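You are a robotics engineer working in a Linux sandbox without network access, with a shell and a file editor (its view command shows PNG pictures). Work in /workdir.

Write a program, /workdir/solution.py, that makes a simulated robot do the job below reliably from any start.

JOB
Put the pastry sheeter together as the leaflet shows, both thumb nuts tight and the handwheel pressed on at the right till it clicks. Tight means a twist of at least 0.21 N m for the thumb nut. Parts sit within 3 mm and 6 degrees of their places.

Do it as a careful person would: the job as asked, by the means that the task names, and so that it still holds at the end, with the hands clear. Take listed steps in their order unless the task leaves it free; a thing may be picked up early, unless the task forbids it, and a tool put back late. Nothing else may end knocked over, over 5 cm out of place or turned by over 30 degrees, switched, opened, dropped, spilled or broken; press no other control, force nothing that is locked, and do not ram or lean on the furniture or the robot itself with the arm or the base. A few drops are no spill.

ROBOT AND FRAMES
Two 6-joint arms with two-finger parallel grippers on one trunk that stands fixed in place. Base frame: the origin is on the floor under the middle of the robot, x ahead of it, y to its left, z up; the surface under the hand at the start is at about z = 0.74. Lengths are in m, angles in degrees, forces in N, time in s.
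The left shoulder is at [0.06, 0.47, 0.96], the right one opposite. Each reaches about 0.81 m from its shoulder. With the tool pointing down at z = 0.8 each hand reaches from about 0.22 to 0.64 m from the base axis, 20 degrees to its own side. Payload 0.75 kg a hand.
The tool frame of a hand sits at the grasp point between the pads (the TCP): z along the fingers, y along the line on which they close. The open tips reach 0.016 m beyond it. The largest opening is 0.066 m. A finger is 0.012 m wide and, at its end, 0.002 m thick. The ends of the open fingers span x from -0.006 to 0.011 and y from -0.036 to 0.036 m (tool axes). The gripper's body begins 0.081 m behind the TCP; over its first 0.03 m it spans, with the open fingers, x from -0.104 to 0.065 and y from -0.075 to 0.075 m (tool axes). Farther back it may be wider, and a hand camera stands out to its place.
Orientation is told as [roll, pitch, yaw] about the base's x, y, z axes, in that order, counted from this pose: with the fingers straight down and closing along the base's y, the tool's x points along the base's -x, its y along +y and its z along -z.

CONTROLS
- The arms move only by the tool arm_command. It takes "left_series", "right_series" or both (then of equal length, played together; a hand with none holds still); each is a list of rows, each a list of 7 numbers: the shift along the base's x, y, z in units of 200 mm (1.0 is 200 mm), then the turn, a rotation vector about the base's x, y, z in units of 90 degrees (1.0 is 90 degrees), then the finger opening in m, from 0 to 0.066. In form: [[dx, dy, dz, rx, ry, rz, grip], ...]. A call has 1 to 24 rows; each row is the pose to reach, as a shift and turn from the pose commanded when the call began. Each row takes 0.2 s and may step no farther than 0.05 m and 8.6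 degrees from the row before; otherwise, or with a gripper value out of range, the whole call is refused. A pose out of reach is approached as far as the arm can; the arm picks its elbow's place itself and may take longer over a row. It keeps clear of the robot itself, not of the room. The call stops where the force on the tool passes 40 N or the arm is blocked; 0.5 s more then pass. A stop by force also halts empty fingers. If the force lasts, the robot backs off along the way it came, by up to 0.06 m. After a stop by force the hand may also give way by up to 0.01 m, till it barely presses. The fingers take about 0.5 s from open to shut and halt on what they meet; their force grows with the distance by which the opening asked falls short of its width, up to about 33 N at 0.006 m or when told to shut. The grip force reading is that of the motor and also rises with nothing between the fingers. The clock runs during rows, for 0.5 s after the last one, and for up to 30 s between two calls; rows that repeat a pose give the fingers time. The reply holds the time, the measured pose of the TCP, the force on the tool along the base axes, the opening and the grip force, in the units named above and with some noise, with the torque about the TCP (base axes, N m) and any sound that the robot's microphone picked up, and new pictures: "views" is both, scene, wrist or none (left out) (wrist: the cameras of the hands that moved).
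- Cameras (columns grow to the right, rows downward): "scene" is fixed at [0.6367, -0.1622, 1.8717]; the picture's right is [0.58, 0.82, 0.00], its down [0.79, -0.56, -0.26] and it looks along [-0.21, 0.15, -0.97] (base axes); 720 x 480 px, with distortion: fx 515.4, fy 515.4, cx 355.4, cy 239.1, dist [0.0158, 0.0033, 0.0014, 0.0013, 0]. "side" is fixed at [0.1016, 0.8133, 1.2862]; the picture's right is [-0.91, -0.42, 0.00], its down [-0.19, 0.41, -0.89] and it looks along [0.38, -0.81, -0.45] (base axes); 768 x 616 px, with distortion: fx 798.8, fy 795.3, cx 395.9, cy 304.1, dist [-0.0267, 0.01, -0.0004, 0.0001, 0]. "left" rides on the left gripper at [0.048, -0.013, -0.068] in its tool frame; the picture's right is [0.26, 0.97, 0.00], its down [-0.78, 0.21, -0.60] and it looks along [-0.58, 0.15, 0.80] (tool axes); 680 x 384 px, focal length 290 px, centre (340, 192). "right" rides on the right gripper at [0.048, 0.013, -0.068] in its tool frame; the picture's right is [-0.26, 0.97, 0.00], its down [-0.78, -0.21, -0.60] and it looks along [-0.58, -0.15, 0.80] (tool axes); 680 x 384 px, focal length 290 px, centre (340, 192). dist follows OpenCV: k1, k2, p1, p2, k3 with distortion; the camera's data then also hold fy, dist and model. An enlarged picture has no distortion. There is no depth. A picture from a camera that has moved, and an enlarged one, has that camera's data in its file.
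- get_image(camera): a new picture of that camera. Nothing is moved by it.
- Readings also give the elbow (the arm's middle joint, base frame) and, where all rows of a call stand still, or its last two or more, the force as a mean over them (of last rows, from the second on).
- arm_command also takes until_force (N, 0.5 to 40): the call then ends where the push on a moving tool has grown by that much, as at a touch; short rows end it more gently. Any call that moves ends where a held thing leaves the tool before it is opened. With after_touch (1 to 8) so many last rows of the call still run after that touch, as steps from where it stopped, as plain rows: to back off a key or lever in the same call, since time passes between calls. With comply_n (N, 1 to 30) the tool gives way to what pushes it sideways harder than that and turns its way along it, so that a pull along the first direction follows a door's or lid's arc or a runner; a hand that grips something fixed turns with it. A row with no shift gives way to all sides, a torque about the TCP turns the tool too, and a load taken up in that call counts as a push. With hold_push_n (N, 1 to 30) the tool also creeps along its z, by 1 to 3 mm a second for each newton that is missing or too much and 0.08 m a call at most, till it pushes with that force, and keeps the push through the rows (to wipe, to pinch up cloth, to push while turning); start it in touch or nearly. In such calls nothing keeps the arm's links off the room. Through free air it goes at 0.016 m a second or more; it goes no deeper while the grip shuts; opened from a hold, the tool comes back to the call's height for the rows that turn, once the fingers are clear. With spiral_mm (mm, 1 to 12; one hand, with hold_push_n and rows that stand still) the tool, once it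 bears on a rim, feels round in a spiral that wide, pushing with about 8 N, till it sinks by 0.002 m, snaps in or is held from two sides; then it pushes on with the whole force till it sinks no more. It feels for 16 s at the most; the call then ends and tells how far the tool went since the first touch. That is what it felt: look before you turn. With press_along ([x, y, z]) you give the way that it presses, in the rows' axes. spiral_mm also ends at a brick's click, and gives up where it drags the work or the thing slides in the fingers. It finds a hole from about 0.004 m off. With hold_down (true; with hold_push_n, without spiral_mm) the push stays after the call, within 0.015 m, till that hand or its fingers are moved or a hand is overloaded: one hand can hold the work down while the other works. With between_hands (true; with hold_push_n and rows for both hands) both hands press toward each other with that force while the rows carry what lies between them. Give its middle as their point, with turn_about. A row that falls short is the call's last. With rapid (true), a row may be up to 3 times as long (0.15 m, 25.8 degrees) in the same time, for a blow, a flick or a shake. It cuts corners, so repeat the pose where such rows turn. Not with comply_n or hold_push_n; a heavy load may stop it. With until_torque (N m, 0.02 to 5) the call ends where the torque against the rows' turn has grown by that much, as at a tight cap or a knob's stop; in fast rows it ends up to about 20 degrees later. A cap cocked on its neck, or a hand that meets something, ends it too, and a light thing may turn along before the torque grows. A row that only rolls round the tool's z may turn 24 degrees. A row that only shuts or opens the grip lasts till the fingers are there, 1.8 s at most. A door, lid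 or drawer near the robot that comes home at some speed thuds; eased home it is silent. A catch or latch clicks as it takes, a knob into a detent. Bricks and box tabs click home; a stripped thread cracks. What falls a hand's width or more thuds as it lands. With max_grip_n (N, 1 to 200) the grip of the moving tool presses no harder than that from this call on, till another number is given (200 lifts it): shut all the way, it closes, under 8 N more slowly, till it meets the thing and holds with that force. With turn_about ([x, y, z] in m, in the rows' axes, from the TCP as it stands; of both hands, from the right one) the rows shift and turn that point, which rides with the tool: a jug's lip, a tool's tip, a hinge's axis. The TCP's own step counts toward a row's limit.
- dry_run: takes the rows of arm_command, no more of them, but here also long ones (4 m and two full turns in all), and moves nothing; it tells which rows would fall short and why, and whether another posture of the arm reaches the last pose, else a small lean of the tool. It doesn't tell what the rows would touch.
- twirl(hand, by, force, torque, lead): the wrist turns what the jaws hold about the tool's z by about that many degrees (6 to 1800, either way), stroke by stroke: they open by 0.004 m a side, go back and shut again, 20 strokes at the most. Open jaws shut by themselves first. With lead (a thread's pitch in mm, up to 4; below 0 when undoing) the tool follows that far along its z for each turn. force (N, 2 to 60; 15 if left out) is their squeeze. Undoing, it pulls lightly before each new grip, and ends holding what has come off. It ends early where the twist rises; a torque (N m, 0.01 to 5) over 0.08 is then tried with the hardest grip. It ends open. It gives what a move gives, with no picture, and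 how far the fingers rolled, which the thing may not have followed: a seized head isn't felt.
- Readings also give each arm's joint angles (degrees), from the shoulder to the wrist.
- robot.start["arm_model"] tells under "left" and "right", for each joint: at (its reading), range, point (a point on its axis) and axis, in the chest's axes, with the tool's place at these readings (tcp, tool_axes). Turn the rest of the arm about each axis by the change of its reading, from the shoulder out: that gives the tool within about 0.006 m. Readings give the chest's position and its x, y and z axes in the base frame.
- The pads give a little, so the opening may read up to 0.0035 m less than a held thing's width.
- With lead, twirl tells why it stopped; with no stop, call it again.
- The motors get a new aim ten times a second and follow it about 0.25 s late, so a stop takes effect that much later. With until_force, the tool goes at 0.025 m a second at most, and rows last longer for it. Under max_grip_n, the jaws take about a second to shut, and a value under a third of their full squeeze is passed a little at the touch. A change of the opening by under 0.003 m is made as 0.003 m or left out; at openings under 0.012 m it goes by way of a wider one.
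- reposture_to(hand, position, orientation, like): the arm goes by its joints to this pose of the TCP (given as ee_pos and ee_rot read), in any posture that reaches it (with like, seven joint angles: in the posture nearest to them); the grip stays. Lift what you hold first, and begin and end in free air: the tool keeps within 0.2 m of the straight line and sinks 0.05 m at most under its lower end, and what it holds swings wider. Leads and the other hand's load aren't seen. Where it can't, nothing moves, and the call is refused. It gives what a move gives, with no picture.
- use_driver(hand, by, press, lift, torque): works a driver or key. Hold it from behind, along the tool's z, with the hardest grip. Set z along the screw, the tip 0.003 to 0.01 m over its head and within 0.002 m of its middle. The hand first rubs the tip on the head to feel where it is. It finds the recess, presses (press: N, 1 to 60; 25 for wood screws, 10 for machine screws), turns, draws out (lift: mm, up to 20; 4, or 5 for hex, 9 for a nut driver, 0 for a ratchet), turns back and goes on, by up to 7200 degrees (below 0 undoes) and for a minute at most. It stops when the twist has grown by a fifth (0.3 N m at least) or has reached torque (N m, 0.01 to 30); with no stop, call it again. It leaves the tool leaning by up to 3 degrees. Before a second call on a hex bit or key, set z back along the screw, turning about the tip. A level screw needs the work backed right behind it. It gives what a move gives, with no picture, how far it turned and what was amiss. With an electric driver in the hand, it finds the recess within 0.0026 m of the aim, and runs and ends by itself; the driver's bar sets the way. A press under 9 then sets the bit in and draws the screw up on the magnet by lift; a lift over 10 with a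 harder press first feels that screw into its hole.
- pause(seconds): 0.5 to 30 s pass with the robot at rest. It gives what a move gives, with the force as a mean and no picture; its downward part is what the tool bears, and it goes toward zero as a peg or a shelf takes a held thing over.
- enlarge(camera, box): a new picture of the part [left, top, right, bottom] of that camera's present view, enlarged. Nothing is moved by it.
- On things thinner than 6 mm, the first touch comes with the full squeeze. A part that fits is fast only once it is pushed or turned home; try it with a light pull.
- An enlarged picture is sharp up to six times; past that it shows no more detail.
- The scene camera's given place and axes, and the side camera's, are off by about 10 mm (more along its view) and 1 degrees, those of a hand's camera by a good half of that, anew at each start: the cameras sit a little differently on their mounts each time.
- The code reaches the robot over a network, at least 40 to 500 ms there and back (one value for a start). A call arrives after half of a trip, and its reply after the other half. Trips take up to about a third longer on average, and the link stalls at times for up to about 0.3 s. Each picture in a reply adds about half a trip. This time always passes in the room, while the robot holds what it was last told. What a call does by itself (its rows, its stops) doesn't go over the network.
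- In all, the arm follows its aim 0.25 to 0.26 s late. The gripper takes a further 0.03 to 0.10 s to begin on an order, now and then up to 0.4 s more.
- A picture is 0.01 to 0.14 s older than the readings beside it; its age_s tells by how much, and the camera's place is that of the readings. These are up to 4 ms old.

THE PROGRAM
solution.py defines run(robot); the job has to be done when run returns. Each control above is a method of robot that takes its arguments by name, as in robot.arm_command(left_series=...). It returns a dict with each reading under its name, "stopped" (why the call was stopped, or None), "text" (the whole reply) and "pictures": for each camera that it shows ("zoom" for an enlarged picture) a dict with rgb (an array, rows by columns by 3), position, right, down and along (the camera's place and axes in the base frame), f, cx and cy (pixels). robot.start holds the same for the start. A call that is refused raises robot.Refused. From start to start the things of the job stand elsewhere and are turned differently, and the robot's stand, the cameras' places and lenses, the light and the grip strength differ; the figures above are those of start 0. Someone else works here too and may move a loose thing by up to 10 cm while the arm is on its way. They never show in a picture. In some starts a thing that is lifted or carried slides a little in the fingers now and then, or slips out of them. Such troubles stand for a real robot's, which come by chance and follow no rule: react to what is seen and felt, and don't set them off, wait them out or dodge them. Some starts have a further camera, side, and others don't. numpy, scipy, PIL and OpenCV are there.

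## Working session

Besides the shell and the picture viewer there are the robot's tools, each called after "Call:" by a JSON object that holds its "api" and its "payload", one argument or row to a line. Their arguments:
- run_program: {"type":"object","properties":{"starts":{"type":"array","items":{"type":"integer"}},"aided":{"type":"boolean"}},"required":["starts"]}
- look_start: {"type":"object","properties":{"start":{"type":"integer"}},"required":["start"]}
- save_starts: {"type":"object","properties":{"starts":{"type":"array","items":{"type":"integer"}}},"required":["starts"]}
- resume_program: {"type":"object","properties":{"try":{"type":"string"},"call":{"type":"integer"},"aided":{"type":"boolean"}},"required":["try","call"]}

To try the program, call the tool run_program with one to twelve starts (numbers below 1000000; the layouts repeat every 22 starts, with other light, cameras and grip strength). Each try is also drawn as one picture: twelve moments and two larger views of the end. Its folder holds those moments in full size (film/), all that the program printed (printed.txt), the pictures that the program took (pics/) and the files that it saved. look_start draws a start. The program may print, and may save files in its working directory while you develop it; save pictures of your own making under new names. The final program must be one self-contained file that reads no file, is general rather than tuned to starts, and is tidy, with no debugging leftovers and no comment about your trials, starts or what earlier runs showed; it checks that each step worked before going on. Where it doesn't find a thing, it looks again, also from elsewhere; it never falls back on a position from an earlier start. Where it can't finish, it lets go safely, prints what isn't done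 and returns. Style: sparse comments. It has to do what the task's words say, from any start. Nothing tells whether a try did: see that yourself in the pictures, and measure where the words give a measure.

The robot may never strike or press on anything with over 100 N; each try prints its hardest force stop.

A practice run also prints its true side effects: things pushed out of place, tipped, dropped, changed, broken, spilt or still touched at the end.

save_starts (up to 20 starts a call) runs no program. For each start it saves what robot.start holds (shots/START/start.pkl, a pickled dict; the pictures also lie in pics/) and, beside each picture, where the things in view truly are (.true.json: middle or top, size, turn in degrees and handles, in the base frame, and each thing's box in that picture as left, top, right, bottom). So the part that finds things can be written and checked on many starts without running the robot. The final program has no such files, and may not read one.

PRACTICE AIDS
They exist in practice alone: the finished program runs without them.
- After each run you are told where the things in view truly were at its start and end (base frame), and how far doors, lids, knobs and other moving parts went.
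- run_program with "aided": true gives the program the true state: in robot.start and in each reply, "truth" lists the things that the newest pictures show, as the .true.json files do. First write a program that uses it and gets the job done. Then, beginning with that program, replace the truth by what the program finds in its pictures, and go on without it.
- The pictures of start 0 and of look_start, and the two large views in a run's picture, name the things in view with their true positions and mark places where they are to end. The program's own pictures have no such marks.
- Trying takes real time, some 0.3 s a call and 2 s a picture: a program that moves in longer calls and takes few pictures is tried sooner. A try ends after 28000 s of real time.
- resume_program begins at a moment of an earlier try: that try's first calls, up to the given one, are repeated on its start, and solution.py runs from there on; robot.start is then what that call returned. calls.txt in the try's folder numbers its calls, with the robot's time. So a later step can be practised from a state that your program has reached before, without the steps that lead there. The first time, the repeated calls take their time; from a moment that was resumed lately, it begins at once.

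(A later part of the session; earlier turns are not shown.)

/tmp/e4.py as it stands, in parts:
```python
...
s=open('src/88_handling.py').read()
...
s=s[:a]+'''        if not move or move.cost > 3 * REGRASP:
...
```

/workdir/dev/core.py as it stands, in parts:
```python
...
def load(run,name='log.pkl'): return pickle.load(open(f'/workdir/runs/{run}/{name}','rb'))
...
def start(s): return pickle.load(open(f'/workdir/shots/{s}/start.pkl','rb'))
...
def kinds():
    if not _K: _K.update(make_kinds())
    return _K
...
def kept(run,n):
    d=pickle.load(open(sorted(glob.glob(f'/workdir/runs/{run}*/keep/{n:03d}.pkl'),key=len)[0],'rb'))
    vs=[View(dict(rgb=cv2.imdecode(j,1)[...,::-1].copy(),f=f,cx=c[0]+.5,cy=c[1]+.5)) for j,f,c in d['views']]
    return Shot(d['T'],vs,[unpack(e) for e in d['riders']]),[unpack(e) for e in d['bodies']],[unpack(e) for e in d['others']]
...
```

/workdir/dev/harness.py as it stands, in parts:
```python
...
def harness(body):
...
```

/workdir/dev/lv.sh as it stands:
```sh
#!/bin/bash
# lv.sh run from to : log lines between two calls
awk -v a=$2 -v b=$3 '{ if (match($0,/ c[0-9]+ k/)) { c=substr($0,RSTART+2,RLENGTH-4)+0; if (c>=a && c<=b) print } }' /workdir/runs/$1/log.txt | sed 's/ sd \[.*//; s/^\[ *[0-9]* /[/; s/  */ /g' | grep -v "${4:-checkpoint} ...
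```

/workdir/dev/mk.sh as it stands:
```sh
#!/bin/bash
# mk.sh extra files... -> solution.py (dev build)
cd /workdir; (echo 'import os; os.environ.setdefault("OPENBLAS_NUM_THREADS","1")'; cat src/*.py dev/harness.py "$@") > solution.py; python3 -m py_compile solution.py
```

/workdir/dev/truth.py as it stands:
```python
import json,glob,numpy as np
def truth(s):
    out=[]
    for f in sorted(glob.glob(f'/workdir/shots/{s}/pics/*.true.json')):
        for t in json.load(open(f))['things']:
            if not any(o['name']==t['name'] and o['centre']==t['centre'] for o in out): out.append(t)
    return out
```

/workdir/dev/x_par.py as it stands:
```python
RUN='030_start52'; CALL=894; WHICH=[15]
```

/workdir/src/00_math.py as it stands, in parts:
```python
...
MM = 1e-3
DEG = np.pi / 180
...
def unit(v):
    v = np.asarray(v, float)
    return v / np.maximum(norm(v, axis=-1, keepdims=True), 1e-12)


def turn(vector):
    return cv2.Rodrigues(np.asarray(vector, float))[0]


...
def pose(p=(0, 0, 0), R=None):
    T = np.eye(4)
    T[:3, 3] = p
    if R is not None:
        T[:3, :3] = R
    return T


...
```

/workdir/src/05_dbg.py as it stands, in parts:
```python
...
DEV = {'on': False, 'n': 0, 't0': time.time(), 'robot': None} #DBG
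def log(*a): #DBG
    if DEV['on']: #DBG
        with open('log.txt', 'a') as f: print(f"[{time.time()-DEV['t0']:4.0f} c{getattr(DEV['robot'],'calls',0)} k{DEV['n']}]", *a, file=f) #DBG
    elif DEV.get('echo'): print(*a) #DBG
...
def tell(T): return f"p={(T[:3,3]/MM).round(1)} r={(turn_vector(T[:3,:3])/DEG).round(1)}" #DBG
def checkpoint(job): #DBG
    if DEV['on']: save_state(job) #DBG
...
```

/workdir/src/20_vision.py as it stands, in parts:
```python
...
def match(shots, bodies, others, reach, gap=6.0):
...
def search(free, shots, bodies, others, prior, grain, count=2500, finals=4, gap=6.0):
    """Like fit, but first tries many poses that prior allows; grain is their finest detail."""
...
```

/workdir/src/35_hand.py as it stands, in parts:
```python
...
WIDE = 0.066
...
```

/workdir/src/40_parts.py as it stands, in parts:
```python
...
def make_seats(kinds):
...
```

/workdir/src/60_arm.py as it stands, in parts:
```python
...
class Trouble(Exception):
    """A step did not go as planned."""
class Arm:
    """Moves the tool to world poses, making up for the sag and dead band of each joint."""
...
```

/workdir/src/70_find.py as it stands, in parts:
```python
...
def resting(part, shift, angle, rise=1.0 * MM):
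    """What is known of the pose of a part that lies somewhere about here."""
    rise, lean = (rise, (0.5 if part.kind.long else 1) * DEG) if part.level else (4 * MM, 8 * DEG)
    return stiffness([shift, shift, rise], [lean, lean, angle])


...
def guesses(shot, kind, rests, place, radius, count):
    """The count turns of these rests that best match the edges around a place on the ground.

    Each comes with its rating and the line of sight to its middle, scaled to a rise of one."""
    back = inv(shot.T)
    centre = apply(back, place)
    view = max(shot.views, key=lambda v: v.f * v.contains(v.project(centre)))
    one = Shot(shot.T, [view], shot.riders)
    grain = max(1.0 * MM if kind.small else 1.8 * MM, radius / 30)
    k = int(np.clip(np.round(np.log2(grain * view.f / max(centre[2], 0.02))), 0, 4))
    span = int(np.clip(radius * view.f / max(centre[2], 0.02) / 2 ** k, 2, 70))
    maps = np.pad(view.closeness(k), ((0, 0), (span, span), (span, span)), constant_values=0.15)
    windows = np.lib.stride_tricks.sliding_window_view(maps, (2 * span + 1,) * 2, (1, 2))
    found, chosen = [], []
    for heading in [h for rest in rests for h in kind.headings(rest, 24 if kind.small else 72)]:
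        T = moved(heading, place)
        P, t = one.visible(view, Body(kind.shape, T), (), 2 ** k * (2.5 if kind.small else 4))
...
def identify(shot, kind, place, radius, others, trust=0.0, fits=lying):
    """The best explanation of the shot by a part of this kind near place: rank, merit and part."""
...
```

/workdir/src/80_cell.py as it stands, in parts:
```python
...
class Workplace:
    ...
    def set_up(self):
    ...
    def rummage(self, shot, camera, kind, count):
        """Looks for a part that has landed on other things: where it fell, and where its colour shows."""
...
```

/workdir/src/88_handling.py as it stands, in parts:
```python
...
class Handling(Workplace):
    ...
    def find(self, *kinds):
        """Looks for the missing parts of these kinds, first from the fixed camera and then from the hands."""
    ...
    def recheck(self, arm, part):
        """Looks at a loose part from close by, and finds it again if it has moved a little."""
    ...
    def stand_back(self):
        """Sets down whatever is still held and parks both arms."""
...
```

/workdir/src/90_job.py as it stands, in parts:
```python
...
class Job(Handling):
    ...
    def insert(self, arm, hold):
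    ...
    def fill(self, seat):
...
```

```bash
cd /workdir && cat > dev/x_go.py <<'E'
run = harness(run)
E
cat > dev/x_drop.py <<'E'
PATIENCE = 5
def run(robot):
    rng = np.random.default_rng(int(abs(robot.start['left_ee_pos'][0]) * 1e4))
    state = dict(armed=False, done=set())
    pick0, send0, travel0 = Handling.pick, Arm.send, Arm.travel
    def drop(arm):
        state['armed'] = False
        log('INJECT', arm.load.name, tell(arm.tool @ arm.load.T))
        send0(arm, [arm.aim] * 4, [min(arm.width + 0.008, WIDE)] * 4)
        raise Trouble('injected drop')
    def pick(self, part, move):
        pick0(self, part, move)
        if part.name not in state['done']:
            state['done'].add(part.name)
            if rng.random() < CHANCE.get(part.name, 0.6):
                if rng.random() < 0.25: drop(move.arm)
                state['armed'] = True
    def travel(self, *a, **k):
        state['go'] = bool(self.load)
        try: travel0(self, *a, **k)
        finally: state['go'] = False
    def send(self, aims, grips, **k):
        if state['armed'] and state.get('go') and self.load:
            n = max(int(len(aims) * rng.uniform(0.05, 0.75)), 1)
            send0(self, aims[:n], grips[:n]); drop(self)
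        send0(self, aims, grips, **k)
    Handling.pick, Arm.send, Arm.travel = pick, send, travel
    job = Job(robot); job.set_up(); job.find(*job.kinds.values()); checkpoint(job)
    for i, seat in enumerate(job.seats):
        needs = {3: [1, 2], 4: [3], 5: [3], 6: [4, 5], 7: [6], 8: [6], 13: [12], 14: [12], 15: [3]}.get(i, [])
        if i in WHICH and all(job.seats[k].done for k in needs):
            try: job.fill(seat)
            except Trouble as t:
                print('FAILED', seat.label, t); log('FAILED', seat.label, t); job.stand_back()
    job.stand_back()
    print('undone', [s.label for i, s in enumerate(job.seats) if i in WHICH and not s.done])
run = harness(run)
E
echo "WHICH=[0,1,2,3,4,5,6,7,8,9,10,11,12,13,15]; CHANCE={'finger guard':1,'handwheel':1}" > dev/x_par.py; dev/mk.sh dev/x_par.py dev/x_drop.py
cd dev; cat > t_re.py <<'E'
from core import *
DEV['echo']=True
import re
class A:
    def __init__(s,sh): s.sh=sh
    def shoot(s,*a): return s.sh
for a in sys.argv[1:]:
    r,n=a.split(':'); sh,b,o=kept(r,int(n)); h=Handling.__new__(Handling); h.parts=[p for p in o if hasattr(p,'kind')]+b
    try: h.recheck(A(sh),b[0])
    except Trouble as t: print(t)
    print('->',tell(b[0].T))
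sh,b,o=kept('032_start68',23); h=Handling.__new__(Handling); h.parts=[p for p in o if hasattr(p,'kind')]; h.kinds=kinds(); h.seats=make_seats(h.kinds); h.closer=lambda s,c,p:s
b[0].kind.fall=np.array([.1,-.33,.1]); h.rummage(sh,'scene',b[0].kind,4); b[0].kind.fall=np.array([.1,-.33,.1]); h.parts.pop(); h.rummage(sh,'scene',b[0].kind,1)
E
(python3 t_plan.py 7 > o1.txt 2>&1 & python3 t_re.py 032_start68:39 032_start79:64 032_start79:68 2>&1 | cut -c1-170; wait); cat o1.txt
```

```text
 recheck flour pan 0.61 0.61 n 312 p=[ -66.4 -424.8   -1.5] r=[ 2.8  5.7 -4.5] by [-0.01  0.17 -0.02]
-> p=[ -66.4 -424.8   -1.5] r=[ 2.8  5.7 -4.5]
 recheck lower bearing 0.15 0.12 n 181 p=[-227.5  374.7    6.7] r=[ 67.6  26.2 -25.4] by [ 3.47 -1.63  6.45]
   lying 0.11 rank 0.24 vs 0.24 p=[-226.9  352.9   -4.9] r=[  -9.2  123.3 -122.6]
   tumbled 0.20 rank 0.45 vs 0.24 p=[-225.5  360.7    7.1] r=[  19.5 -123.9  105.6]
the lower bearing is no longer where it was
-> p=[-225.5  360.7    7.1] r=[  19.5 -123.9  105.6]
 recheck lower bearing 0.79 0.79 n 425 p=[-163.6  326.4   -1. ] r=[-0.1 -0.1 32.4] by [-0.05  0.01 -0.1 ]
   lying 0.79 rank 1.97 vs 1.95 p=[-163.5  326.4   -0.9] r=[-0.  -0.1 32.4]
-> p=[-163.6  326.4   -1. ] r=[-0.1 -0.1 32.4]
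 examine scene tumbled [ 116. -352.    8.] [('dough table', 0.68)] p=[ 128.8 -377.    -9.3] r=[ -25.8    0.8 -173.8]
 examine scene tumbled [ 100. -330.    8.] [('dough table', 0.49)] p=[ 129.3 -376.3   28.5] r=[  88.7  -24.1 -148. ]
7 R2/7w45k7 L3/45 R3/30 LR13/21 L4/60 LR8/0 L2/41 L2/30 R2/15 R4/10w2k0 R3/0w2k0 R2/0 L1/45 R1/30s11 R1/30s11 R5/60r2pr15 41s
```

```bash
cd /workdir/dev; sed -i 's|radius / 30)|radius / 50)|' ../src/70_find.py; cat > t_re2.py <<'E'
from core import *
sh,b,o=kept('032_start68',23); k=b[0].kind
print(sh.views[-1].f)
for place in ([.1,-.33,.008],[.17,-.42,-.007],[.09,-.40,.008]):
  t=time.time(); r=identify(sh,k,np.array(place),0.08,o,fits=tumbled); print(r[:2],tell(r[2].T),round(time.time()-t))
for n in (39,40):
  sh,b,o=kept('032_start68',n); p=b[0]; p.T=pose([-.0651,-.4197,0],turn(Z*-4.2*DEG))
  f=search(p,[sh],[p],o,resting(p,3*MM,3*DEG,2*MM),0.8*MM,800,2,4); print(f.score,tell(p.T))
  f=search(p,[sh],[p],o,resting(p,10*MM,6*DEG,2*MM),1.2*MM,3000,4,4); print(f.score,tell(p.T))
E
python3 t_re2.py; sed -n 118,192p ../src/20_vision.py
```

```text
1746.4
(np.float64(1.6591330691301718), np.float64(0.6825349499550507)) p=[ 128.7 -376.9   -9. ] r=[ -25.8    0.8 -173.8] 5
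(np.float64(1.6726368302373968), np.float64(0.6878138475114023)) p=[ 127.5 -376.6   -6.5] r=[ -26.7    1.  -173.6] 5
(np.float64(1.665764727470919), np.float64(0.6852630847128577)) p=[ 128.9 -377.    -9.3] r=[ -26.3    0.7 -173.8] 5
0.5476124273016835 p=[ -64.2 -419.2    0.7] r=[ 0.8 -0.3 -3.8]
0.5645892554825535 p=[ -63.8 -419.3    1.3] r=[ 1.3 -0.6 -4.1]
0.5641031889576378 p=[ -65.2 -420.2   -0.8] r=[ 0.3  0.1 -3.5]
0.5663473449503081 p=[ -65.1 -420.4   -0.7] r=[ 0.6  0.2 -3.6]
class Matches:
    """Model points of one view and body with the image edges found beside them."""

    def __init__(self, shot, view, body, P, t, reach):
        self.shot, self.view, self.body = shot, view, body
        self.local = apply(inv(body.T), P)
        back = inv(shot.T)
        C = apply(back, P)
        self.uv = view.project(C)
        tangent = unit(view.project(apply(back, P + 1e-4 * t)) - self.uv)
        self.normal = tangent[:, ::-1] * [1, -1]
        self.pixel = C[:, 2] / view.f
        self.reach = np.maximum(max(reach, 3 * body.shape.rough) / self.pixel, 2.5)
        self.found, self.weight = view.edges_near(self.uv, self.normal, self.reach)

    def residuals(self):
        """World points, offsets to the found edges, and pixels per metre of point motion."""
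        P = apply(self.body.T, self.local)
        C = apply(inv(self.shot.T), P)
        shift = ((self.view.project(C) - self.uv) * self.normal).sum(1)
        g = np.column_stack([self.normal, -(self.normal * C[:, :2]).sum(1) / C[:, 2]])
        return P, self.found - shift[:, None], g @ self.shot.T[:3, :3].T * (self.view.f / C[:, 2:])

    def support(self):
        _, r, _ = self.residuals()
        spread = np.hypot(0.9, self.body.shape.rough / self.pixel)[:, None]
        return (np.minimum(self.weight * 1.7, 1) * np.exp(-0.5 * (r / spread) ** 2)).max(1)


def match(shots, bodies, others, reach, gap=6.0):
    found = []
    for shot in shots:
        for view in shot.views:
            for body in bodies:
                P, t = shot.visible(view, body, others, gap)
                if len(P):
                    found.append(Matches(shot, view, body, P, t, reach))
    return found


class Fit:
    """Quality of a pose: the share of edge points confirmed, their number and the pose's information."""

    def __init__(self, T, matches, information):
        support = np.concatenate([m.support() for m in matches] + [np.zeros(0)])
        self.T, self.count, self.information = T, len(support), information
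        self.score, self.evidence = support.sum() / (len(support) + 10), (support - 0.4).sum()


def fit(free, shots, bodies, others, reach, prior, centre=None, gap=6.0):
    """Moves free, a shot or a body, until the bodies' edges lie on those in the pictures.

    reach is how far off they may be at first; prior ties the pose to centre."""
    centre = free.T.copy() if centre is None else centre
    sign = -1 if isinstance(free, Shot) else 1
    reaches = [reach]
    while reaches[-1] > 0.7 * MM:
        reaches.append(max(reaches[-1] / 2.2, 0.6 * MM))
    matches, H = [], prior
    for reach in reaches:
        matches = match(shots, bodies, others, reach, gap if reach < 2 * MM else 1.6 * gap)
        for tight in (0.55, 0.45, 0.35, 0.3, 0.25):
            H, b = prior.copy(), prior @ offset(centre, free.T)
            for m in matches:
                P, r, g = m.residuals()
                spread = np.maximum(m.reach * tight, 0.8)[:, None]
                w = m.weight * np.exp(-0.5 * (r / spread) ** 2)
                w /= w.sum(1, keepdims=True) + 0.12
                w /= 2 + (0.25 * MM / m.pixel[:, None]) ** 2 + 0.3 * spread ** 2
                J = sign * np.hstack([g, np.cross(P - free.T[:3, 3], g)])
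                H += J.T @ (J * w.sum(1)[:, None])
                b += J.T @ (w * r).sum(1)
            free.T = moved(free.T, 1.2 * np.linalg.solve(H, b))
    return Fit(free.T.copy(), matches, H)
```

```bash
cd /workdir && python3 - <<'E'
import sys; sys.path.insert(0,'/workdir/dev'); from ed import sub
sub('70','''    telling = part.kind.small and abs(unit(part.centre - shot.T[:3, 3]) @ part.T[:3, 0]) < 0.85
    return 1.03 if telling or T[:3, 2] @ part.T[:3, 2] > -0.5 else 1.3
''','''    turned = T[:3, 2] @ part.T[:3, 2] < -0.5
    if not part.kind.small:
        return 1.35 if turned else 1.15
    return 1.25 if turned and abs(unit(part.centre - shot.T[:3, 3]) @ part.T[:3, 0]) > 0.85 else 1.03
''')
E
dev/mk.sh dev/x_par.py dev/x_drop.py
```

```text
(no output)
```

Call:
{"api": "run_program", "payload": {
  "starts": [90,91,92,93,94,95,98,101,104,109]
}}

```text
start 90: the program ran to its end; ended at 1321 s after 816 calls; force stops 0; side effects: none; picture: runs/033_start90/film.png
truly, at the start (base frame, m): flour pan middle [0.439, -0.445, 0.763], turned 84.0 degrees; lower bearing middle [0.396, 0.395, 0.768], turned -2.0 degrees; lower bearing middle [0.49, 0.422, 0.753], turned -12.0 degrees; gap block middle [0.36, 0.244, 0.775], turned 97.0 degrees; gap block middle [0.326, 0.173, 0.775], turned 170.0 degrees; top block middle [0.333, 0.307, 0.768], turned -14.0 degrees; top block middle [0.348, 0.098, 0.768], turned 53.0 degrees; steel roller middle [0.543, 0.252, 0.777], turned -2.0 degrees; wooden roller middle [0.623, 0.257, 0.777], turned -2.0 degrees; dough table middle [0.52, -0.37, 0.766], turned 89.0 degrees; dough table middle [0.637, -0.41, 0.76], turned -88.0 degrees; finger guard middle [0.352, -0.021, 0.777], turned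 -92.0 degrees; bridge plate middle [0.459, 0.264, 0.777], turned -92.0 degrees; thumb nut middle [0.304, -0.328, 0.764], turned -116.0 degrees; thumb nut middle [0.301, -0.467, 0.749], turned 131.0 degrees; handwheel middle [0.365, -0.221, 0.793], turned -2.0 degrees
truly, at the end (base frame, m): flour pan middle [0.521, -0.027, 0.778], turned -93.0 degrees; lower bearing middle [0.518, -0.113, 0.808], turned -92.0 degrees; lower bearing middle [0.526, 0.057, 0.808], turned 88.0 degrees; gap block middle [0.525, 0.057, 0.842], turned -92.0 degrees; gap block middle [0.518, -0.114, 0.842], turned 88.0 degrees; top block middle [0.333, 0.307, 0.768], turned -14.0 degrees; top block middle [0.348, 0.098, 0.768], turned 53.0 degrees; steel roller middle [0.522, -0.036, 0.815], turned -3.0 degrees; wooden roller middle [1.141, 0.233, 0.759], turned 179.0 degrees; dough table middle [0.584, -0.03, 0.832], turned -92.0 degrees; dough table middle [0.46, -0.027, 0.832], turned -92.0 degrees; finger guard middle [0.485, -0.027, 0.871], turned -92.0 degrees; bridge plate middle [0.544, 0.262, 0.771], turned -83.0 degrees; thumb nut middle [0.304, -0.328, 0.764], turned -116.0 degrees; thumb nut middle [0.301, -0.467, 0.749], turned 131.0 degrees; handwheel middle [0.517, -0.151, 0.815], turned 177.0 degrees
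FAILED wooden roller no wooden roller is in sight
FAILED bridge plate no grasp takes the bridge plate to its place
The handwheel has clicked.
undone ['wooden roller', 'left top block', 'right top block', 'bridge plate', 'left thumb nut']

start 91: the program ran to its end; ended at 1071 s after 255 calls; force stops 0; side effects: sh pan is still touched; picture: runs/033_start91/film.png
truly, at the start (base frame, m): flour pan middle [0.376, -0.429, 0.763], turned -98.0 degrees; lower bearing middle [0.44, 0.055, 0.768], turned -121.0 degrees; lower bearing middle [0.37, 0.138, 0.768], turned -1.0 degrees; gap block middle [0.307, -0.019, 0.775], turned 143.0 degrees; gap block middle [0.381, 0.383, 0.757], turned -1.0 degrees; top block middle [0.478, 0.366, 0.757], turned -14.0 degrees; top block middle [0.357, 0.037, 0.768], turned -98.0 degrees; steel roller middle [0.545, 0.165, 0.777], turned -8.0 degrees; wooden roller middle [0.626, 0.163, 0.777], turned -8.0 degrees; dough table middle [0.459, -0.41, 0.766], turned -98.0 degrees; dough table middle [0.579, -0.457, 0.766], turned 41.0 degrees; finger guard middle [0.33, -0.09, 0.777], turned -98.0 degrees; bridge plate middle [0.463, 0.185, 0.777], turned -98.0 degrees; thumb nut middle [0.275, -0.42, 0.764], turned -73.0 degrees; thumb nut middle [0.361, -0.544, 0.749], turned -147.0 degrees; handwheel middle [0.326, -0.29, 0.793], turned -8.0 degrees
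truly, at the end (base frame, m): flour pan middle [0.491, -0.33, 0.823], turned -145.0 degrees; lower bearing middle [0.44, 0.055, 0.768], turned -121.0 degrees; lower bearing middle [0.37, 0.138, 0.768], turned -1.0 degrees; gap block middle [0.307, -0.019, 0.775], turned 143.0 degrees; gap block middle [0.381, 0.383, 0.757], turned -1.0 degrees; top block middle [0.478, 0.366, 0.757], turned -14.0 degrees; top block middle [0.357, 0.037, 0.768], turned -98.0 degrees; steel roller middle [0.545, 0.165, 0.777], turned -8.0 degrees; wooden roller middle [0.626, 0.163, 0.777], turned -8.0 degrees; dough table middle [0.458, -0.41, 0.766], turned -98.0 degrees; dough table middle [0.579, -0.457, 0.766], turned 41.0 degrees; finger guard middle [0.33, -0.09, 0.777], turned -98.0 degrees; bridge plate middle [0.463, 0.185, 0.777], turned -98.0 degrees; thumb nut middle [0.275, -0.42, 0.764], turned -73.0 degrees; thumb nut middle [0.361, -0.544, 0.749], turned -147.0 degrees; handwheel middle [0.326, -0.29, 0.793], turned -8.0 degrees
: there is no room to leave the flour pan.
While standing back: there is no room to leave the flour pan.
FAILED left lower bearing there is no room to leave the flour pan
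While standing back: there is no room to leave the flour pan.
While standing back: there is no room to leave the flour pan.
While standing back: there is no room to leave the flour pan.
While standing back: there is no room to leave the flour pan.
FAILED right lower bearing there is no room to leave the flour pan
While standing back: there is no room to leave the flour pan.
While standing back: there is no room to leave the flour pan.
While standing back: there is no room to leave the flour pan.
While standing back: there is no room to leave the flour pan.
FAILED back dough table there is no room to leave the flour pan
While standing back: there is no room to leave the flour pan.
While standing back: there is no room to leave the flour pan.
While standing back: there is no room to leave the flour pan.
While standing back: there is no room to leave the flour pan.
FAILED front dough table there is no room to leave the flour pan
While standing back: there is no room to leave the flour pan.
While standing back: there is no room to leave the flour pan.
While standing back: there is no room to leave the flour pan.
While standing back: there is no room to leave the flour pan.
FAILED finger guard there is no room to leave the flour pan
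While standing back: there is no room to leave the flour pan.
While standing back: there is no room to leave the flour pan.
While standing back: there is no room to leave the flour pan.
While standing back: there is no room to leave the flour pan.
FAILED bridge plate there is no room to leave the flour pan
While standing back: there is no room to leave the flour pan.
While standing back: there is no room to leave the flour pan.
While standing back: there is no room to leave the flour pan.
While standing back: there is no room to leave the flour pan.
While standing back: there is no room to leave the flour pan.
While standing back: there is no room to leave the flour pan.
While standing back: there is no room to leave the flour pan.
While standing back: there is no room to leave the flour pan.
undone ['flour pan', 'left lower bearing', 'right lower bearing', 'steel roller', 'left gap block', 'right gap block', 'wooden roller', 'left top block', 'right top block', 'back dough table', 'front dough table', 'finger guard', 'bridge plate', 'left thumb nut', 'handwheel']

start 92: the program ran to its end; ended at 1579 s after 874 calls; force stops 0; side effects: sh guard on the floor; picture: runs/033_start92/film.png
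truly, at the start (base frame, m): flour pan middle [0.425, -0.469, 0.763], turned -82.0 degrees; lower bearing middle [0.275, 0.265, 0.768], turned -55.0 degrees; lower bearing middle [0.367, 0.319, 0.75], turned 44.0 degrees; gap block middle [0.235, 0.207, 0.775], turned 168.0 degrees; gap block middle [0.363, 0.015, 0.775], turned 75.0 degrees; top block middle [0.27, 0.028, 0.768], turned -82.0 degrees; top block middle [0.257, -0.036, 0.768], turned -6.0 degrees; steel roller middle [0.424, 0.149, 0.777], turned 8.0 degrees; wooden roller middle [0.501, 0.169, 0.777], turned 8.0 degrees; dough table middle [0.499, -0.428, 0.766], turned -82.0 degrees; dough table middle [0.588, -0.415, 0.766], turned -82.0 degrees; finger guard middle [0.287, -0.156, 0.777], turned -82.0 degrees; bridge plate middle [0.339, 0.145, 0.777], turned -82.0 degrees; thumb nut middle [0.315, -0.471, 0.764], turned 127.0 degrees; thumb nut middle [0.307, -0.531, 0.764], turned -61.0 degrees; handwheel middle [0.338, -0.349, 0.793], turned 8.0 degrees
truly, at the end (base frame, m): flour pan middle [0.455, -0.13, 0.778], turned 98.0 degrees; lower bearing middle [0.468, -0.215, 0.808], turned 98.0 degrees; lower bearing middle [0.443, -0.047, 0.808], turned 98.0 degrees; gap block middle [0.443, -0.047, 0.842], turned -82.0 degrees; gap block middle [0.468, -0.215, 0.842], turned -82.0 degrees; top block middle [0.443, -0.047, 0.876], turned -81.0 degrees; top block middle [0.468, -0.216, 0.876], turned -82.0 degrees; steel roller middle [0.456, -0.138, 0.815], turned 8.0 degrees; wooden roller middle [0.456, -0.13, 0.856], turned -172.0 degrees; dough table middle [0.395, -0.139, 0.832], turned 98.0 degrees; dough table middle [0.517, -0.122, 0.832], turned -81.0 degrees; finger guard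 middle [0.008, -0.253, 0.002], turned -122.0 degrees; bridge plate middle [0.455, -0.13, 0.904], turned 99.0 degrees; thumb nut middle [0.422, -0.05, 0.905], turned -24.0 degrees; thumb nut middle [0.307, -0.531, 0.764], turned -61.0 degrees; handwheel middle [0.473, -0.252, 0.815], turned 8.0 degrees
FAILED finger guard the finger guard keeps eluding the hand
The left thumb nut holds 0.37 N m.
The handwheel has clicked.
undone ['finger guard']

start 93: the program ran to its end; ended at 1470 s after 687 calls; force stops 0; side effects: sh bridge on the floor; picture: runs/033_start93/film.png
truly, at the start (base frame, m): flour pan middle [0.437, -0.337, 0.763], turned -83.0 degrees; lower bearing middle [0.306, 0.211, 0.768], turned 102.0 degrees; lower bearing middle [0.328, 0.431, 0.76], turned 171.0 degrees; gap block middle [0.239, 0.205, 0.775], turned 119.0 degrees; gap block middle [0.226, 0.296, 0.775], turned -142.0 degrees; top block middle [0.305, 0.154, 0.768], turned 62.0 degrees; top block middle [0.287, 0.36, 0.768], turned -77.0 degrees; steel roller middle [0.446, 0.281, 0.777], turned 7.0 degrees; wooden roller middle [0.525, 0.3, 0.777], turned 7.0 degrees; dough table middle [0.512, -0.297, 0.766], turned -83.0 degrees; dough table middle [0.663, -0.318, 0.765], turned -148.0 degrees; finger guard middle [0.305, -0.021, 0.777], turned -83.0 degrees; bridge plate middle [0.362, 0.279, 0.777], turned -83.0 degrees; thumb nut middle [0.354, -0.317, 0.764], turned -83.0 degrees; thumb nut middle [0.356, -0.44, 0.764], turned -87.0 degrees; handwheel middle [0.353, -0.215, 0.793], turned 7.0 degrees
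truly, at the end (base frame, m): flour pan middle [0.474, 0.001, 0.778], turned -82.0 degrees; lower bearing middle [0.485, -0.084, 0.808], turned 97.0 degrees; lower bearing middle [0.463, 0.085, 0.808], turned 97.0 degrees; gap block middle [0.239, 0.205, 0.775], turned 119.0 degrees; gap block middle [0.226, 0.296, 0.775], turned -142.0 degrees; top block middle [0.305, 0.154, 0.768], turned 62.0 degrees; top block middle [0.287, 0.36, 0.768], turned -77.0 degrees; steel roller middle [0.645, 0.04, 0.759], turned -172.0 degrees; wooden roller middle [0.525, 0.3, 0.777], turned 7.0 degrees; dough table middle [0.535, 0.009, 0.832], turned 97.0 degrees; dough table middle [0.412, -0.008, 0.832], turned -83.0 degrees; finger guard middle [0.437, -0.005, 0.871], turned -83.0 degrees; bridge plate middle [0.258, -0.237, 0.014], turned -142.0 degrees; thumb nut middle [0.354, -0.317, 0.764], turned -83.0 degrees; thumb nut middle [0.356, -0.44, 0.764], turned -87.0 degrees; handwheel middle [0.353, -0.215, 0.793], turned 7.0 degrees
FAILED steel roller no steel roller is in sight
FAILED bridge plate no grasp takes the bridge plate to its place
undone ['steel roller', 'left gap block', 'right gap block', 'wooden roller', 'left top block', 'right top block', 'bridge plate', 'left thumb nut', 'handwheel']

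start 94: the program ran to its end; ended at 1665 s after 942 calls; force stops 0; side effects: none; picture: runs/033_start94/film.png
truly, at the start (base frame, m): flour pan middle [0.401, -0.339, 0.763], turned -86.0 degrees; lower bearing middle [0.229, 0.272, 0.768], turned 1.0 degrees; lower bearing middle [0.232, 0.199, 0.768], turned -80.0 degrees; gap block middle [0.355, 0.132, 0.775], turned 153.0 degrees; gap block middle [0.3, 0.202, 0.775], turned -63.0 degrees; top block middle [0.247, -0.001, 0.768], turned 120.0 degrees; top block middle [0.243, 0.106, 0.768], turned 174.0 degrees; steel roller middle [0.444, 0.277, 0.777], turned 4.0 degrees; wooden roller middle [0.523, 0.292, 0.777], turned 4.0 degrees; dough table middle [0.479, -0.303, 0.766], turned -86.0 degrees; dough table middle [0.597, -0.349, 0.766], turned -75.0 degrees; finger guard middle [0.287, -0.017, 0.777], turned -86.0 degrees; bridge plate middle [0.359, 0.279, 0.777], turned -86.0 degrees; thumb nut middle [0.322, -0.331, 0.765], turned 36.0 degrees; thumb nut middle [0.293, -0.442, 0.764], turned 39.0 degrees; handwheel middle [0.324, -0.213, 0.793], turned 4.0 degrees
truly, at the end (base frame, m): flour pan middle [0.456, -0.006, 0.778], turned 95.0 degrees; lower bearing middle [0.449, 0.082, 0.808], turned -85.0 degrees; lower bearing middle [0.464, -0.088, 0.808], turned 95.0 degrees; gap block middle [0.463, -0.088, 0.842], turned -85.0 degrees; gap block middle [0.449, 0.082, 0.842], turned 95.0 degrees; top block middle [0.463, -0.088, 0.876], turned 95.0 degrees; top block middle [0.448, 0.081, 0.876], turned -85.0 degrees; steel roller middle [0.457, -0.013, 0.815], turned 5.0 degrees; wooden roller middle [0.456, -0.004, 0.856], turned 4.0 degrees; dough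 table middle [0.518, 0.002, 0.832], turned 95.0 degrees; dough table middle [0.395, -0.008, 0.832], turned 95.0 degrees; finger guard middle [0.318, -0.013, 0.757], turned -85.0 degrees; bridge plate middle [0.456, -0.003, 0.904], turned 95.0 degrees; thumb nut middle [0.428, 0.08, 0.905], turned 125.0 degrees; thumb nut middle [0.293, -0.442, 0.764], turned 39.0 degrees; handwheel middle [0.321, -0.158, 0.78], turned 36.0 degrees
FAILED finger guard no grasp takes the finger guard to its place
The left thumb nut holds 0.44 N m.
FAILED handwheel the fingers missed the handwheel
undone ['finger guard', 'handwheel']

start 95: the program ran to its end; ended at 2057 s after 1009 calls; force stops 0; side effects: sh guard on the floor; picture: runs/033_start95/film.png
truly, at the start (base frame, m): flour pan middle [0.375, -0.377, 0.763], turned -88.0 degrees; lower bearing middle [0.339, 0.1, 0.768], turned -59.0 degrees; lower bearing middle [0.287, 0.327, 0.768], turned 3.0 degrees; gap block middle [0.373, 0.437, 0.757], turned -149.0 degrees; gap block middle [0.228, 0.211, 0.775], turned -24.0 degrees; top block middle [0.264, 0.079, 0.768], turned -94.0 degrees; top block middle [0.444, 0.089, 0.768], turned 128.0 degrees; steel roller middle [0.445, 0.237, 0.777], turned 2.0 degrees; wooden roller middle [0.525, 0.248, 0.777], turned 2.0 degrees; dough table middle [0.46, -0.366, 0.766], turned 93.0 degrees; dough table middle [0.607, -0.397, 0.765], turned -151.0 degrees; finger guard middle [0.275, -0.05, 0.777], turned -88.0 degrees; bridge plate middle [0.361, 0.242, 0.777], turned -88.0 degrees; thumb nut middle [0.252, -0.339, 0.764], turned 165.0 degrees; thumb nut middle [0.275, -0.414, 0.764], turned 38.0 degrees; handwheel middle [0.303, -0.248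, 0.793], turned 2.0 degrees
truly, at the end (base frame, m): flour pan middle [0.444, -0.047, 0.778], turned 92.0 degrees; lower bearing middle [0.447, -0.131, 0.808], turned -88.0 degrees; lower bearing middle [0.442, 0.04, 0.808], turned -88.0 degrees; gap block middle [0.442, 0.04, 0.842], turned 92.0 degrees; gap block middle [0.447, -0.131, 0.842], turned 92.0 degrees; top block middle [0.448, -0.13, 0.876], turned -88.0 degrees; top block middle [0.442, 0.039, 0.876], turned 92.0 degrees; steel roller middle [0.445, -0.038, 0.815], turned -179.0 degrees; wooden roller middle [0.445, -0.046, 0.856], turned 2.0 degrees; dough table middle [0.507, -0.043, 0.832], turned -88.0 degrees; dough table middle [0.383, -0.048, 0.832], turned -88.0 degrees; finger guard middle [0.4, 0.388, 0.002], turned -108.0 degrees; bridge plate middle [0.446, -0.045, 0.904], turned -88.0 degrees; thumb nut middle [0.318, -0.266, 0.764], turned 112.0 degrees; thumb nut middle [0.421, 0.039, 0.905], turned -69.0 degrees; handwheel middle [0.458, -0.173, 0.792], turned -178.0 degrees
FAILED finger guard the fingers missed the finger guard
The left thumb nut holds 0.48 N m.
FAILED handwheel the handwheel keeps eluding the hand
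undone ['finger guard', 'handwheel']

start 98: the program ran to its end; ended at 1694 s after 885 calls; force stops 0; side effects: sh guard is still touched; picture: runs/033_start98/film.png
truly, at the start (base frame, m): flour pan middle [0.424, -0.282, 0.763], turned -84.0 degrees; lower bearing middle [0.375, 0.199, 0.768], turned 153.0 degrees; lower bearing middle [0.234, 0.44, 0.768], turned 50.0 degrees; gap block middle [0.3, 0.489, 0.76], turned 0.0 degrees; gap block middle [0.305, 0.286, 0.775], turned -81.0 degrees; top block middle [0.324, 0.163, 0.768], turned -21.0 degrees; top block middle [0.232, 0.385, 0.768], turned -37.0 degrees; steel roller middle [0.453, 0.335, 0.777], turned 6.0 degrees; wooden roller middle [0.532, 0.352, 0.777], turned 6.0 degrees; dough table middle [0.501, -0.244, 0.766], turned -84.0 degrees; dough table middle [0.637, -0.267, 0.766], turned -26.0 degrees; finger guard middle [0.302, 0.038, 0.777], turned -84.0 degrees; bridge plate middle [0.368, 0.336, 0.777], turned -84.0 degrees; thumb nut middle [0.307, -0.227, 0.764], turned 65.0 degrees; thumb nut middle [0.309, -0.324, 0.764], turned 144.0 degrees; handwheel middle [0.343, -0.158, 0.793], turned 6.0 degrees
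truly, at the end (base frame, m): flour pan middle [0.471, 0.054, 0.778], turned -84.0 degrees; lower bearing middle [0.48, -0.03, 0.808], turned -84.0 degrees; lower bearing middle [0.463, 0.139, 0.808], turned 96.0 degrees; gap block middle [0.462, 0.139, 0.842], turned 96.0 degrees; gap block middle [0.48, -0.03, 0.842], turned 96.0 degrees; top block middle [0.48, -0.03, 0.876], turned -84.0 degrees; top block middle [0.463, 0.139, 0.876], turned 95.0 degrees; steel roller middle [0.472, 0.047, 0.815], turned -174.0 degrees; wooden roller middle [0.47, 0.055, 0.856], turned 6.0 degrees; dough table middle [0.533, 0.06, 0.832], turned 95.0 degrees; dough table middle [0.409, 0.048, 0.832], turned -84.0 degrees; finger guard middle [0.116, 0.014, 0.1], turned -92.0 degrees; bridge plate middle [0.472, 0.054, 0.904], turned 96.0 degrees; thumb nut middle [0.442, 0.137, 0.905], turned -67.0 degrees; thumb nut middle [0.309, -0.324, 0.764], turned 144.0 degrees; handwheel middle [0.483, -0.067, 0.815], turned -174.0 degrees
FAILED finger guard the finger guard is no longer where it was
The left thumb nut holds 0.43 N m.
The handwheel has clicked.
undone ['finger guard']

start 101: the program ran to its end; ended at 1762 s after 833 calls; force stops 0; side effects: none; picture: runs/033_start101/film.png
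truly, at the start (base frame, m): flour pan middle [0.382, -0.3, 0.763], turned -89.0 degrees; lower bearing middle [0.367, 0.451, 0.768], turned 129.0 degrees; lower bearing middle [0.269, 0.4, 0.768], turned 123.0 degrees; gap block middle [0.388, 0.197, 0.775], turned -84.0 degrees; gap block middle [0.296, 0.267, 0.775], turned -89.0 degrees; top block middle [0.272, 0.229, 0.768], turned -74.0 degrees; top block middle [0.279, 0.177, 0.768], turned 101.0 degrees; steel roller middle [0.465, 0.313, 0.777], turned 1.0 degrees; wooden roller middle [0.545, 0.322, 0.777], turned 1.0 degrees; dough table middle [0.462, -0.269, 0.766], turned -89.0 degrees; dough table middle [0.552, -0.268, 0.766], turned -89.0 degrees; finger guard middle [0.289, 0.029, 0.777], turned -89.0 degrees; bridge plate middle [0.38, 0.32, 0.777], turned -89.0 degrees; thumb nut middle [0.264, -0.304, 0.764], turned -12.0 degrees; thumb nut middle [0.28, -0.418, 0.749], turned -13.0 degrees; handwheel middle [0.313, -0.169, 0.793], turned 1.0 degrees
truly, at the end (base frame, m): flour pan middle [0.458, 0.03, 0.778], turned 91.0 degrees; lower bearing middle [0.457, 0.117, 0.808], turned 91.0 degrees; lower bearing middle [0.459, -0.054, 0.808], turned -90.0 degrees; gap block middle [0.459, -0.054, 0.842], turned -89.0 degrees; gap block middle [0.457, 0.117, 0.842], turned 91.0 degrees; top block middle [0.272, 0.229, 0.768], turned -74.0 degrees; top block middle [0.279, 0.177, 0.768], turned 101.0 degrees; steel roller middle [0.458, 0.024, 0.815], turned 0.0 degrees; wooden roller middle [0.637, 0.018, 0.759], turned 1.0 degrees; dough table middle [0.521, 0.033, 0.832], turned -89.0 degrees; dough table middle [0.397, 0.031, 0.832], turned -89.0 degrees; finger guard middle [0.322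, 0.016, 0.777], turned -89.0 degrees; bridge plate middle [0.458, 0.031, 0.904], turned 91.0 degrees; thumb nut middle [0.436, 0.116, 0.905], turned -32.0 degrees; thumb nut middle [0.28, -0.418, 0.749], turned -13.0 degrees; handwheel middle [0.459, -0.091, 0.815], turned -180.0 degrees
FAILED wooden roller no grasp takes the wooden roller to its place
FAILED finger guard the finger guard keeps eluding the hand
The left thumb nut holds 0.50 N m.
The handwheel has clicked.
undone ['wooden roller', 'left top block', 'right top block', 'finger guard']

start 104: the program ran to its end; ended at 1012 s after 612 calls; force stops 0; side effects: none; picture: runs/033_start104/film.png
truly, at the start (base frame, m): flour pan middle [0.398, -0.284, 0.763], turned -81.0 degrees; lower bearing middle [0.262, 0.452, 0.768], turned -40.0 degrees; lower bearing middle [0.208, 0.454, 0.768], turned -160.0 degrees; gap block middle [0.304, 0.19, 0.775], turned 152.0 degrees; gap block middle [0.218, 0.08, 0.775], turned -86.0 degrees; top block middle [0.243, 0.338, 0.768], turned 146.0 degrees; top block middle [0.368, 0.182, 0.768], turned -12.0 degrees; steel roller middle [0.394, 0.334, 0.777], turned 9.0 degrees; wooden roller middle [0.471, 0.355, 0.777], turned 9.0 degrees; dough table middle [0.473, -0.242, 0.766], turned -81.0 degrees; dough table middle [0.573, -0.265, 0.766], turned -70.0 degrees; finger guard middle [0.259, 0.029, 0.777], turned -81.0 degrees; bridge plate middle [0.309, 0.33, 0.777], turned -81.0 degrees; thumb nut middle [0.319, -0.233, 0.764], turned 20.0 degrees; thumb nut middle [0.322, -0.322, 0.764], turned -78.0 degrees; handwheel middle [0.311, -0.164, 0.793], turned 9.0 degrees
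truly, at the end (base frame, m): flour pan middle [0.426, 0.054, 0.778], turned -81.0 degrees; lower bearing middle [0.414, 0.139, 0.808], turned -81.0 degrees; lower bearing middle [0.214, 0.494, 0.757], turned -164.0 degrees; gap block middle [0.304, 0.19, 0.775], turned 152.0 degrees; gap block middle [0.218, 0.08, 0.775], turned -86.0 degrees; top block middle [0.243, 0.338, 0.768], turned 146.0 degrees; top block middle [0.368, 0.182, 0.768], turned -12.0 degrees; steel roller middle [0.393, 0.334, 0.777], turned 9.0 degrees; wooden roller middle [0.471, 0.355, 0.777], turned 9.0 degrees; dough table middle [0.488, 0.064, 0.832], turned 99.0 degrees; dough table middle [0.366, 0.046, 0.832], turned -81.0 degrees; finger guard middle [0.392, 0.05, 0.871], turned 99.0 degrees; bridge plate middle [0.427, 0.055, 0.904], turned 99.0 degrees; thumb nut middle [0.393, 0.136, 0.905], turned -139.0 degrees; thumb nut middle [0.322, -0.322, 0.764], turned -78.0 degrees; handwheel middle [0.311, -0.164, 0.793], turned 9.0 degrees
FAILED right lower bearing no grasp takes the lower bearing to its place
The left thumb nut holds 0.44 N m.
undone ['right lower bearing', 'steel roller', 'left gap block', 'right gap block', 'wooden roller', 'left top block', 'right top block', 'handwheel']

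start 109: the program ran to its end; ended at 1540 s after 862 calls; force stops 0; side effects: none; picture: runs/033_start109/film.png
truly, at the start (base frame, m): flour pan middle [0.398, -0.546, 0.762], turned -127.0 degrees; lower bearing middle [0.489, 0.311, 0.768], turned 130.0 degrees; lower bearing middle [0.348, 0.009, 0.768], turned -57.0 degrees; gap block middle [0.379, 0.366, 0.757], turned -28.0 degrees; gap block middle [0.317, -0.149, 0.775], turned 47.0 degrees; top block middle [0.414, 0.007, 0.768], turned 133.0 degrees; top block middle [0.356, 0.118, 0.768], turned 152.0 degrees; steel roller middle [0.551, 0.162, 0.777], turned -3.0 degrees; wooden roller middle [0.632, 0.166, 0.777], turned -3.0 degrees; dough table middle [0.51, -0.418, 0.766], turned -93.0 degrees; dough table middle [0.657, -0.451, 0.759], turned -84.0 degrees; finger guard middle [0.357, -0.11, 0.777], turned -93.0 degrees; bridge plate middle [0.468, 0.175, 0.777], turned -93.0 degrees; thumb nut middle [0.315, -0.383, 0.764], turned 97.0 degrees; thumb nut middle [0.311, -0.478, 0.764], turned -100.0 degrees; handwheel middle [0.368, -0.309, 0.793], turned -3.0 degrees
truly, at the end (base frame, m): flour pan middle [0.526, -0.12, 0.778], turned 87.0 degrees; lower bearing middle [0.522, -0.204, 0.808], turned 87.0 degrees; lower bearing middle [0.532, -0.034, 0.808], turned -93.0 degrees; gap block middle [0.532, -0.034, 0.842], turned -93.0 degrees; gap block middle [0.522, -0.204, 0.842], turned -93.0 degrees; top block middle [0.521, -0.204, 0.876], turned -93.0 degrees; top block middle [0.531, -0.034, 0.876], turned 87.0 degrees; steel roller middle [0.526, -0.126, 0.815], turned -3.0 degrees; wooden roller middle [0.526, -0.119, 0.856], turned -3.0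 degrees; dough table middle [0.588, -0.122, 0.832], turned -94.0 degrees; dough table middle [0.465, -0.115, 0.832], turned -93.0 degrees; finger guard middle [0.491, -0.117, 0.871], turned 87.0 degrees; bridge plate middle [0.527, -0.118, 0.904], turned -93.0 degrees; thumb nut middle [0.51, -0.033, 0.905], turned -10.0 degrees; thumb nut middle [0.311, -0.478, 0.764], turned -100.0 degrees; handwheel middle [0.519, -0.241, 0.815], turned 177.0 degrees
The left thumb nut holds 0.47 N m.
The handwheel has clicked.
undone []
```

```bash
cd /workdir; cat > dev/inj.py <<'E'
import sys,glob,re
for r in sorted(glob.glob(f'/workdir/runs/{sys.argv[1]}_start*'),key=lambda s:(len(s),s)):
    out=[];cur=None;seat=None
    for l in open(r+'/log.txt'):
        m=re.match(r'\[ *(\d+) c(\d+) k(\d+)\] *(.*)',l)
        if not m: continue
        t=m[4]
        if t.startswith('== ') and t!=seat: seat=t; cur=None
        if t.startswith('INJECT'): cur=[re.sub(r'\.\d*','',re.sub(' +',' ',t[7:].split(' r=')[0].split(' ',1)[-1] if 'wheel' not in t else t[7:].split(' r=')[0]))+' c'+m[2],-1,'']; out.append(cur)
        if t.startswith('TROUBLE'):
            if not cur: cur=['('+seat[3:]+' c'+m[2]+')',0,'']; out.append(cur)
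            cur[1]+=1
        if t.startswith('FAILED') and cur: cur[2]=' FAIL'
    print(r.split('start')[1],'; '.join(f'{a} +{b}{c}' for a,b,c in out[:12 if '91' not in r else 1]))
E
python3 dev/inj.py 033
```

```text
90 roller p=[-113 14 203] c193 +0; roller p=[100 288 103] c305 +5 FAIL; guard p=[-168 3 65] c616 +1; plate p=[-55 288 127] c694 +5 FAIL; handwheel p=[-148 -189 77] c740 +0
91 pan p=[ 5 -223 132] c83 +5 FAIL
92 bearing p=[-128 279 78] c127 +0; block p=[-168 304 31] c277 +0; guard p=[-167 2 62] c521 +5 FAIL; (bridge plate c689) +1; handwheel p=[-115 -184 78] c813 +0
93 pan p=[ 20 -102 215] c84 +0; table p=[ 1 -298 47] c106 +0; roller p=[ 27 65 227] c243 +5 FAIL; guard p=[-109 22 135] c545 +1; plate p=[-33 33 408] c644 +5 FAIL
94 bearing p=[-34 154 82] c132 +1; roller p=[ 7 290 57] c269 +0; block p=[-140 216 41] c315 +0; roller p=[ 88 289 64 ] c416 +0; block p=[-203 123 41] c459 +0; table p=[ 117 -116 139] c534 +0; guard p=[-165 3 81] c645 +5 FAIL; (left thumb nut c726) +1; nut p=[ 19 -231 122 ] c743 +0; handwheel p=[-148 -191 77] c876 +5 FAIL
95 bearing p=[-149 380 38] c118 +1; roller p=[-15 185 193] c202 +0; (right gap block c318) +1; block p=[ 4 116 174 ] c399 +0; (back dough table c505) +1; table p=[ 48 -278 39] c520 +0; guard p=[-167 4 82] c603 +5 FAIL; plate p=[-57 263 183] c697 +0; nut p=[-171 -248 102] c757 +2; handwheel p=[-146 -189 77] c874 +5 FAIL
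98 (flour pan c107) +1; roller p=[ 43 157 192] c225 +0; roller p=[ 97 288 87] c333 +0; block p=[ -2 208 136] c381 +0; guard p=[-167 -7 84] c545 +5 FAIL; plate p=[-74 289 49] c639 +0; nut p=[ -51 -214 96] c699 +0; handwheel p=[-147 -189 78] c812 +0
101 roller p=[ 27 283 134 ] c171 +0; block p=[-11 104 190] c225 +0; roller p=[ 29 55 280] c320 +5 FAIL; (back dough table c408) +1; guard p=[-137 -13 111] c486 +5 FAIL; nut p=[-189 -332 57] c618 +1; handwheel p=[-144 -188 90] c763 +0
104 bearing p=[-144 428 51] c125 +2; (right lower bearing c169) +6 FAIL; table p=[ 37 -254 168] c208 +1; guard p=[-115 18 122] c326 +3; nut p=[ -3 -109 181] c483 +0
109 pan p=[-104 -428 41] c77 +0; bearing p=[-152 189 69] c137 +0; block p=[-107 139 206] c238 +0; (wooden roller c367) +3; table p=[ 121 -127 129] c493 +0; guard p=[-164 5 88] c572 +0; plate p=[-132 205 30] c629 +0; nut p=[-195 -275 41] c681 +0; handwheel p=[-143 -187 92] c786 +0
```

```bash
cd /workdir; dev/lv.sh 033_start104 110 180 'sight\|checkpoint\|sheeter\|feel\|above\|peck\|down \|inspect\|at grasp\|==\|overview' 165 | head -32
```

```text
[c111 k48] plan left lower bearing: left g221 w34 cost 11.5 via 1 [2.2, 0.2, 0.2, 1.2] tilt [30, 30] open 47 rel 0 p=[-180. 135. 0.] r=[ 0. 0. 30.]
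[c117 k48] recheck lower bearing 0.78 0.78 n 261 p=[-158.5 427.8 -1.2] r=[ -0.2 0.5 101.4] by [-2.05 0.11 -0.98]
[c117 k48] lying 0.78 rank 1.80 vs 1.79 p=[-158.4 427.8 -1. ] r=[ -0.3 0.5 101.5]
[c120 k49] shut 33.6 of 33.9 force 33.1 [-0.55 -0.56 0.77 -0.08 -0.18 0.07]
[c124 k51] plan left lower bearing: left g240 w34 cost 8.7 via 1 [0.2, 0.2, 1.2] tilt [30] open 47 rel 0 p=[-180. 135. 0.] r=[ 0. 0. 30.]
[c125 k51] INJECT lower bearing p=[-144.3 428.2 51.7] r=[ -4.1 -2.7 101.4]
[c126 k51] TROUBLE injected drop
[c129 k52] adrift [-0.78 0.37 -0.57 0.21 0.65 -0.75]
[c133 k54] examine scene lying [-146. 452. 8.] [('lower bearing', 0.68)] p=[-142.5 453. 1.9] r=[-74.6 66. 74.1]
[c136 k54] recheck lower bearing 0.70 0.70 n 430 p=[-146.2 452.4 0.7] r=[-74.7 65. 74.7] by [-3.85 -0.69 -1.08]
[c136 k54] lying 0.70 rank 1.64 vs 1.64 p=[-146.1 452.4 0.8] r=[-74.7 65.1 74.8]
[c136 k55] TROUBLE no grasp takes the lower bearing to its place
[c141 k56] recheck lower bearing 0.70 0.70 n 436 p=[-146.4 452.3 0.9] r=[-74.5 65.3 75. ] by [-0.19 -0.04 0.2 ]
[c141 k56] lying 0.71 rank 1.67 vs 1.66 p=[-146.1 452.5 1.2] r=[-74.6 65.4 75.1]
[c141 k57] TROUBLE no grasp takes the lower bearing to its place
[c142 k58] plan left lower bearing: left g68 w21 cost 2.6 via 0 [0.9, 1.6] tilt [30, 30] open 34 rel 2 
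[c146 k58] recheck lower bearing 0.81 0.81 n 321 p=[-105.1 417.8 -1.1] r=[ 0.2 0.5 42.2] by [-1.51 0.18 -1.02]
[c146 k58] lying 0.81 rank 1.93 vs 1.92 p=[-105.1 417.8 -1. ] r=[ 0.2 0.5 42.2]
[c149 k59] shut 20.2 of 20.7 force 33.2 [-0.81 0.18 0.65 -0.05 0.03 -0.12]
[c153 k61] plan left lower bearing: left g240 w21 cost 2.8 via 0 [2.8] tilt [30] open 34 rel 2 
[c169 k66] recheck lower bearing 0.71 0.71 n 401 p=[-144.9 452.1 1.8] r=[-74.3 66. 75.1] by [ 1.53 -0.17 0.82]
[c169 k66] lying 0.71 rank 1.65 vs 1.66 p=[-144.9 452.3 1.9] r=[-74.3 66. 75.2]
[c169 k67] TROUBLE no grasp takes the lower bearing to its place
[c174 k68] recheck lower bearing 0.74 0.74 n 429 p=[-145.1 451.7 1.6] r=[-74.6 65.8 75. ] by [-0.23 -0.5 -0.17]
[c174 k68] lying 0.75 rank 1.76 vs 1.76 p=[-145.1 451.7 1.7] r=[-74.6 65.8 75. ]
[c174 k69] TROUBLE no grasp takes the lower bearing to its place
[c179 k70] recheck lower bearing 0.71 0.71 n 409 p=[-144.9 452.2 1.4] r=[-74.3 65.9 75.1] by [ 0.27 0.54 -0.21]
[c179 k70] lying 0.70 rank 1.64 vs 1.66 p=[-144.8 452.3 1.5] r=[-74.3 65.8 75.2]
[c179 k71] TROUBLE no grasp takes the lower bearing to its place
```

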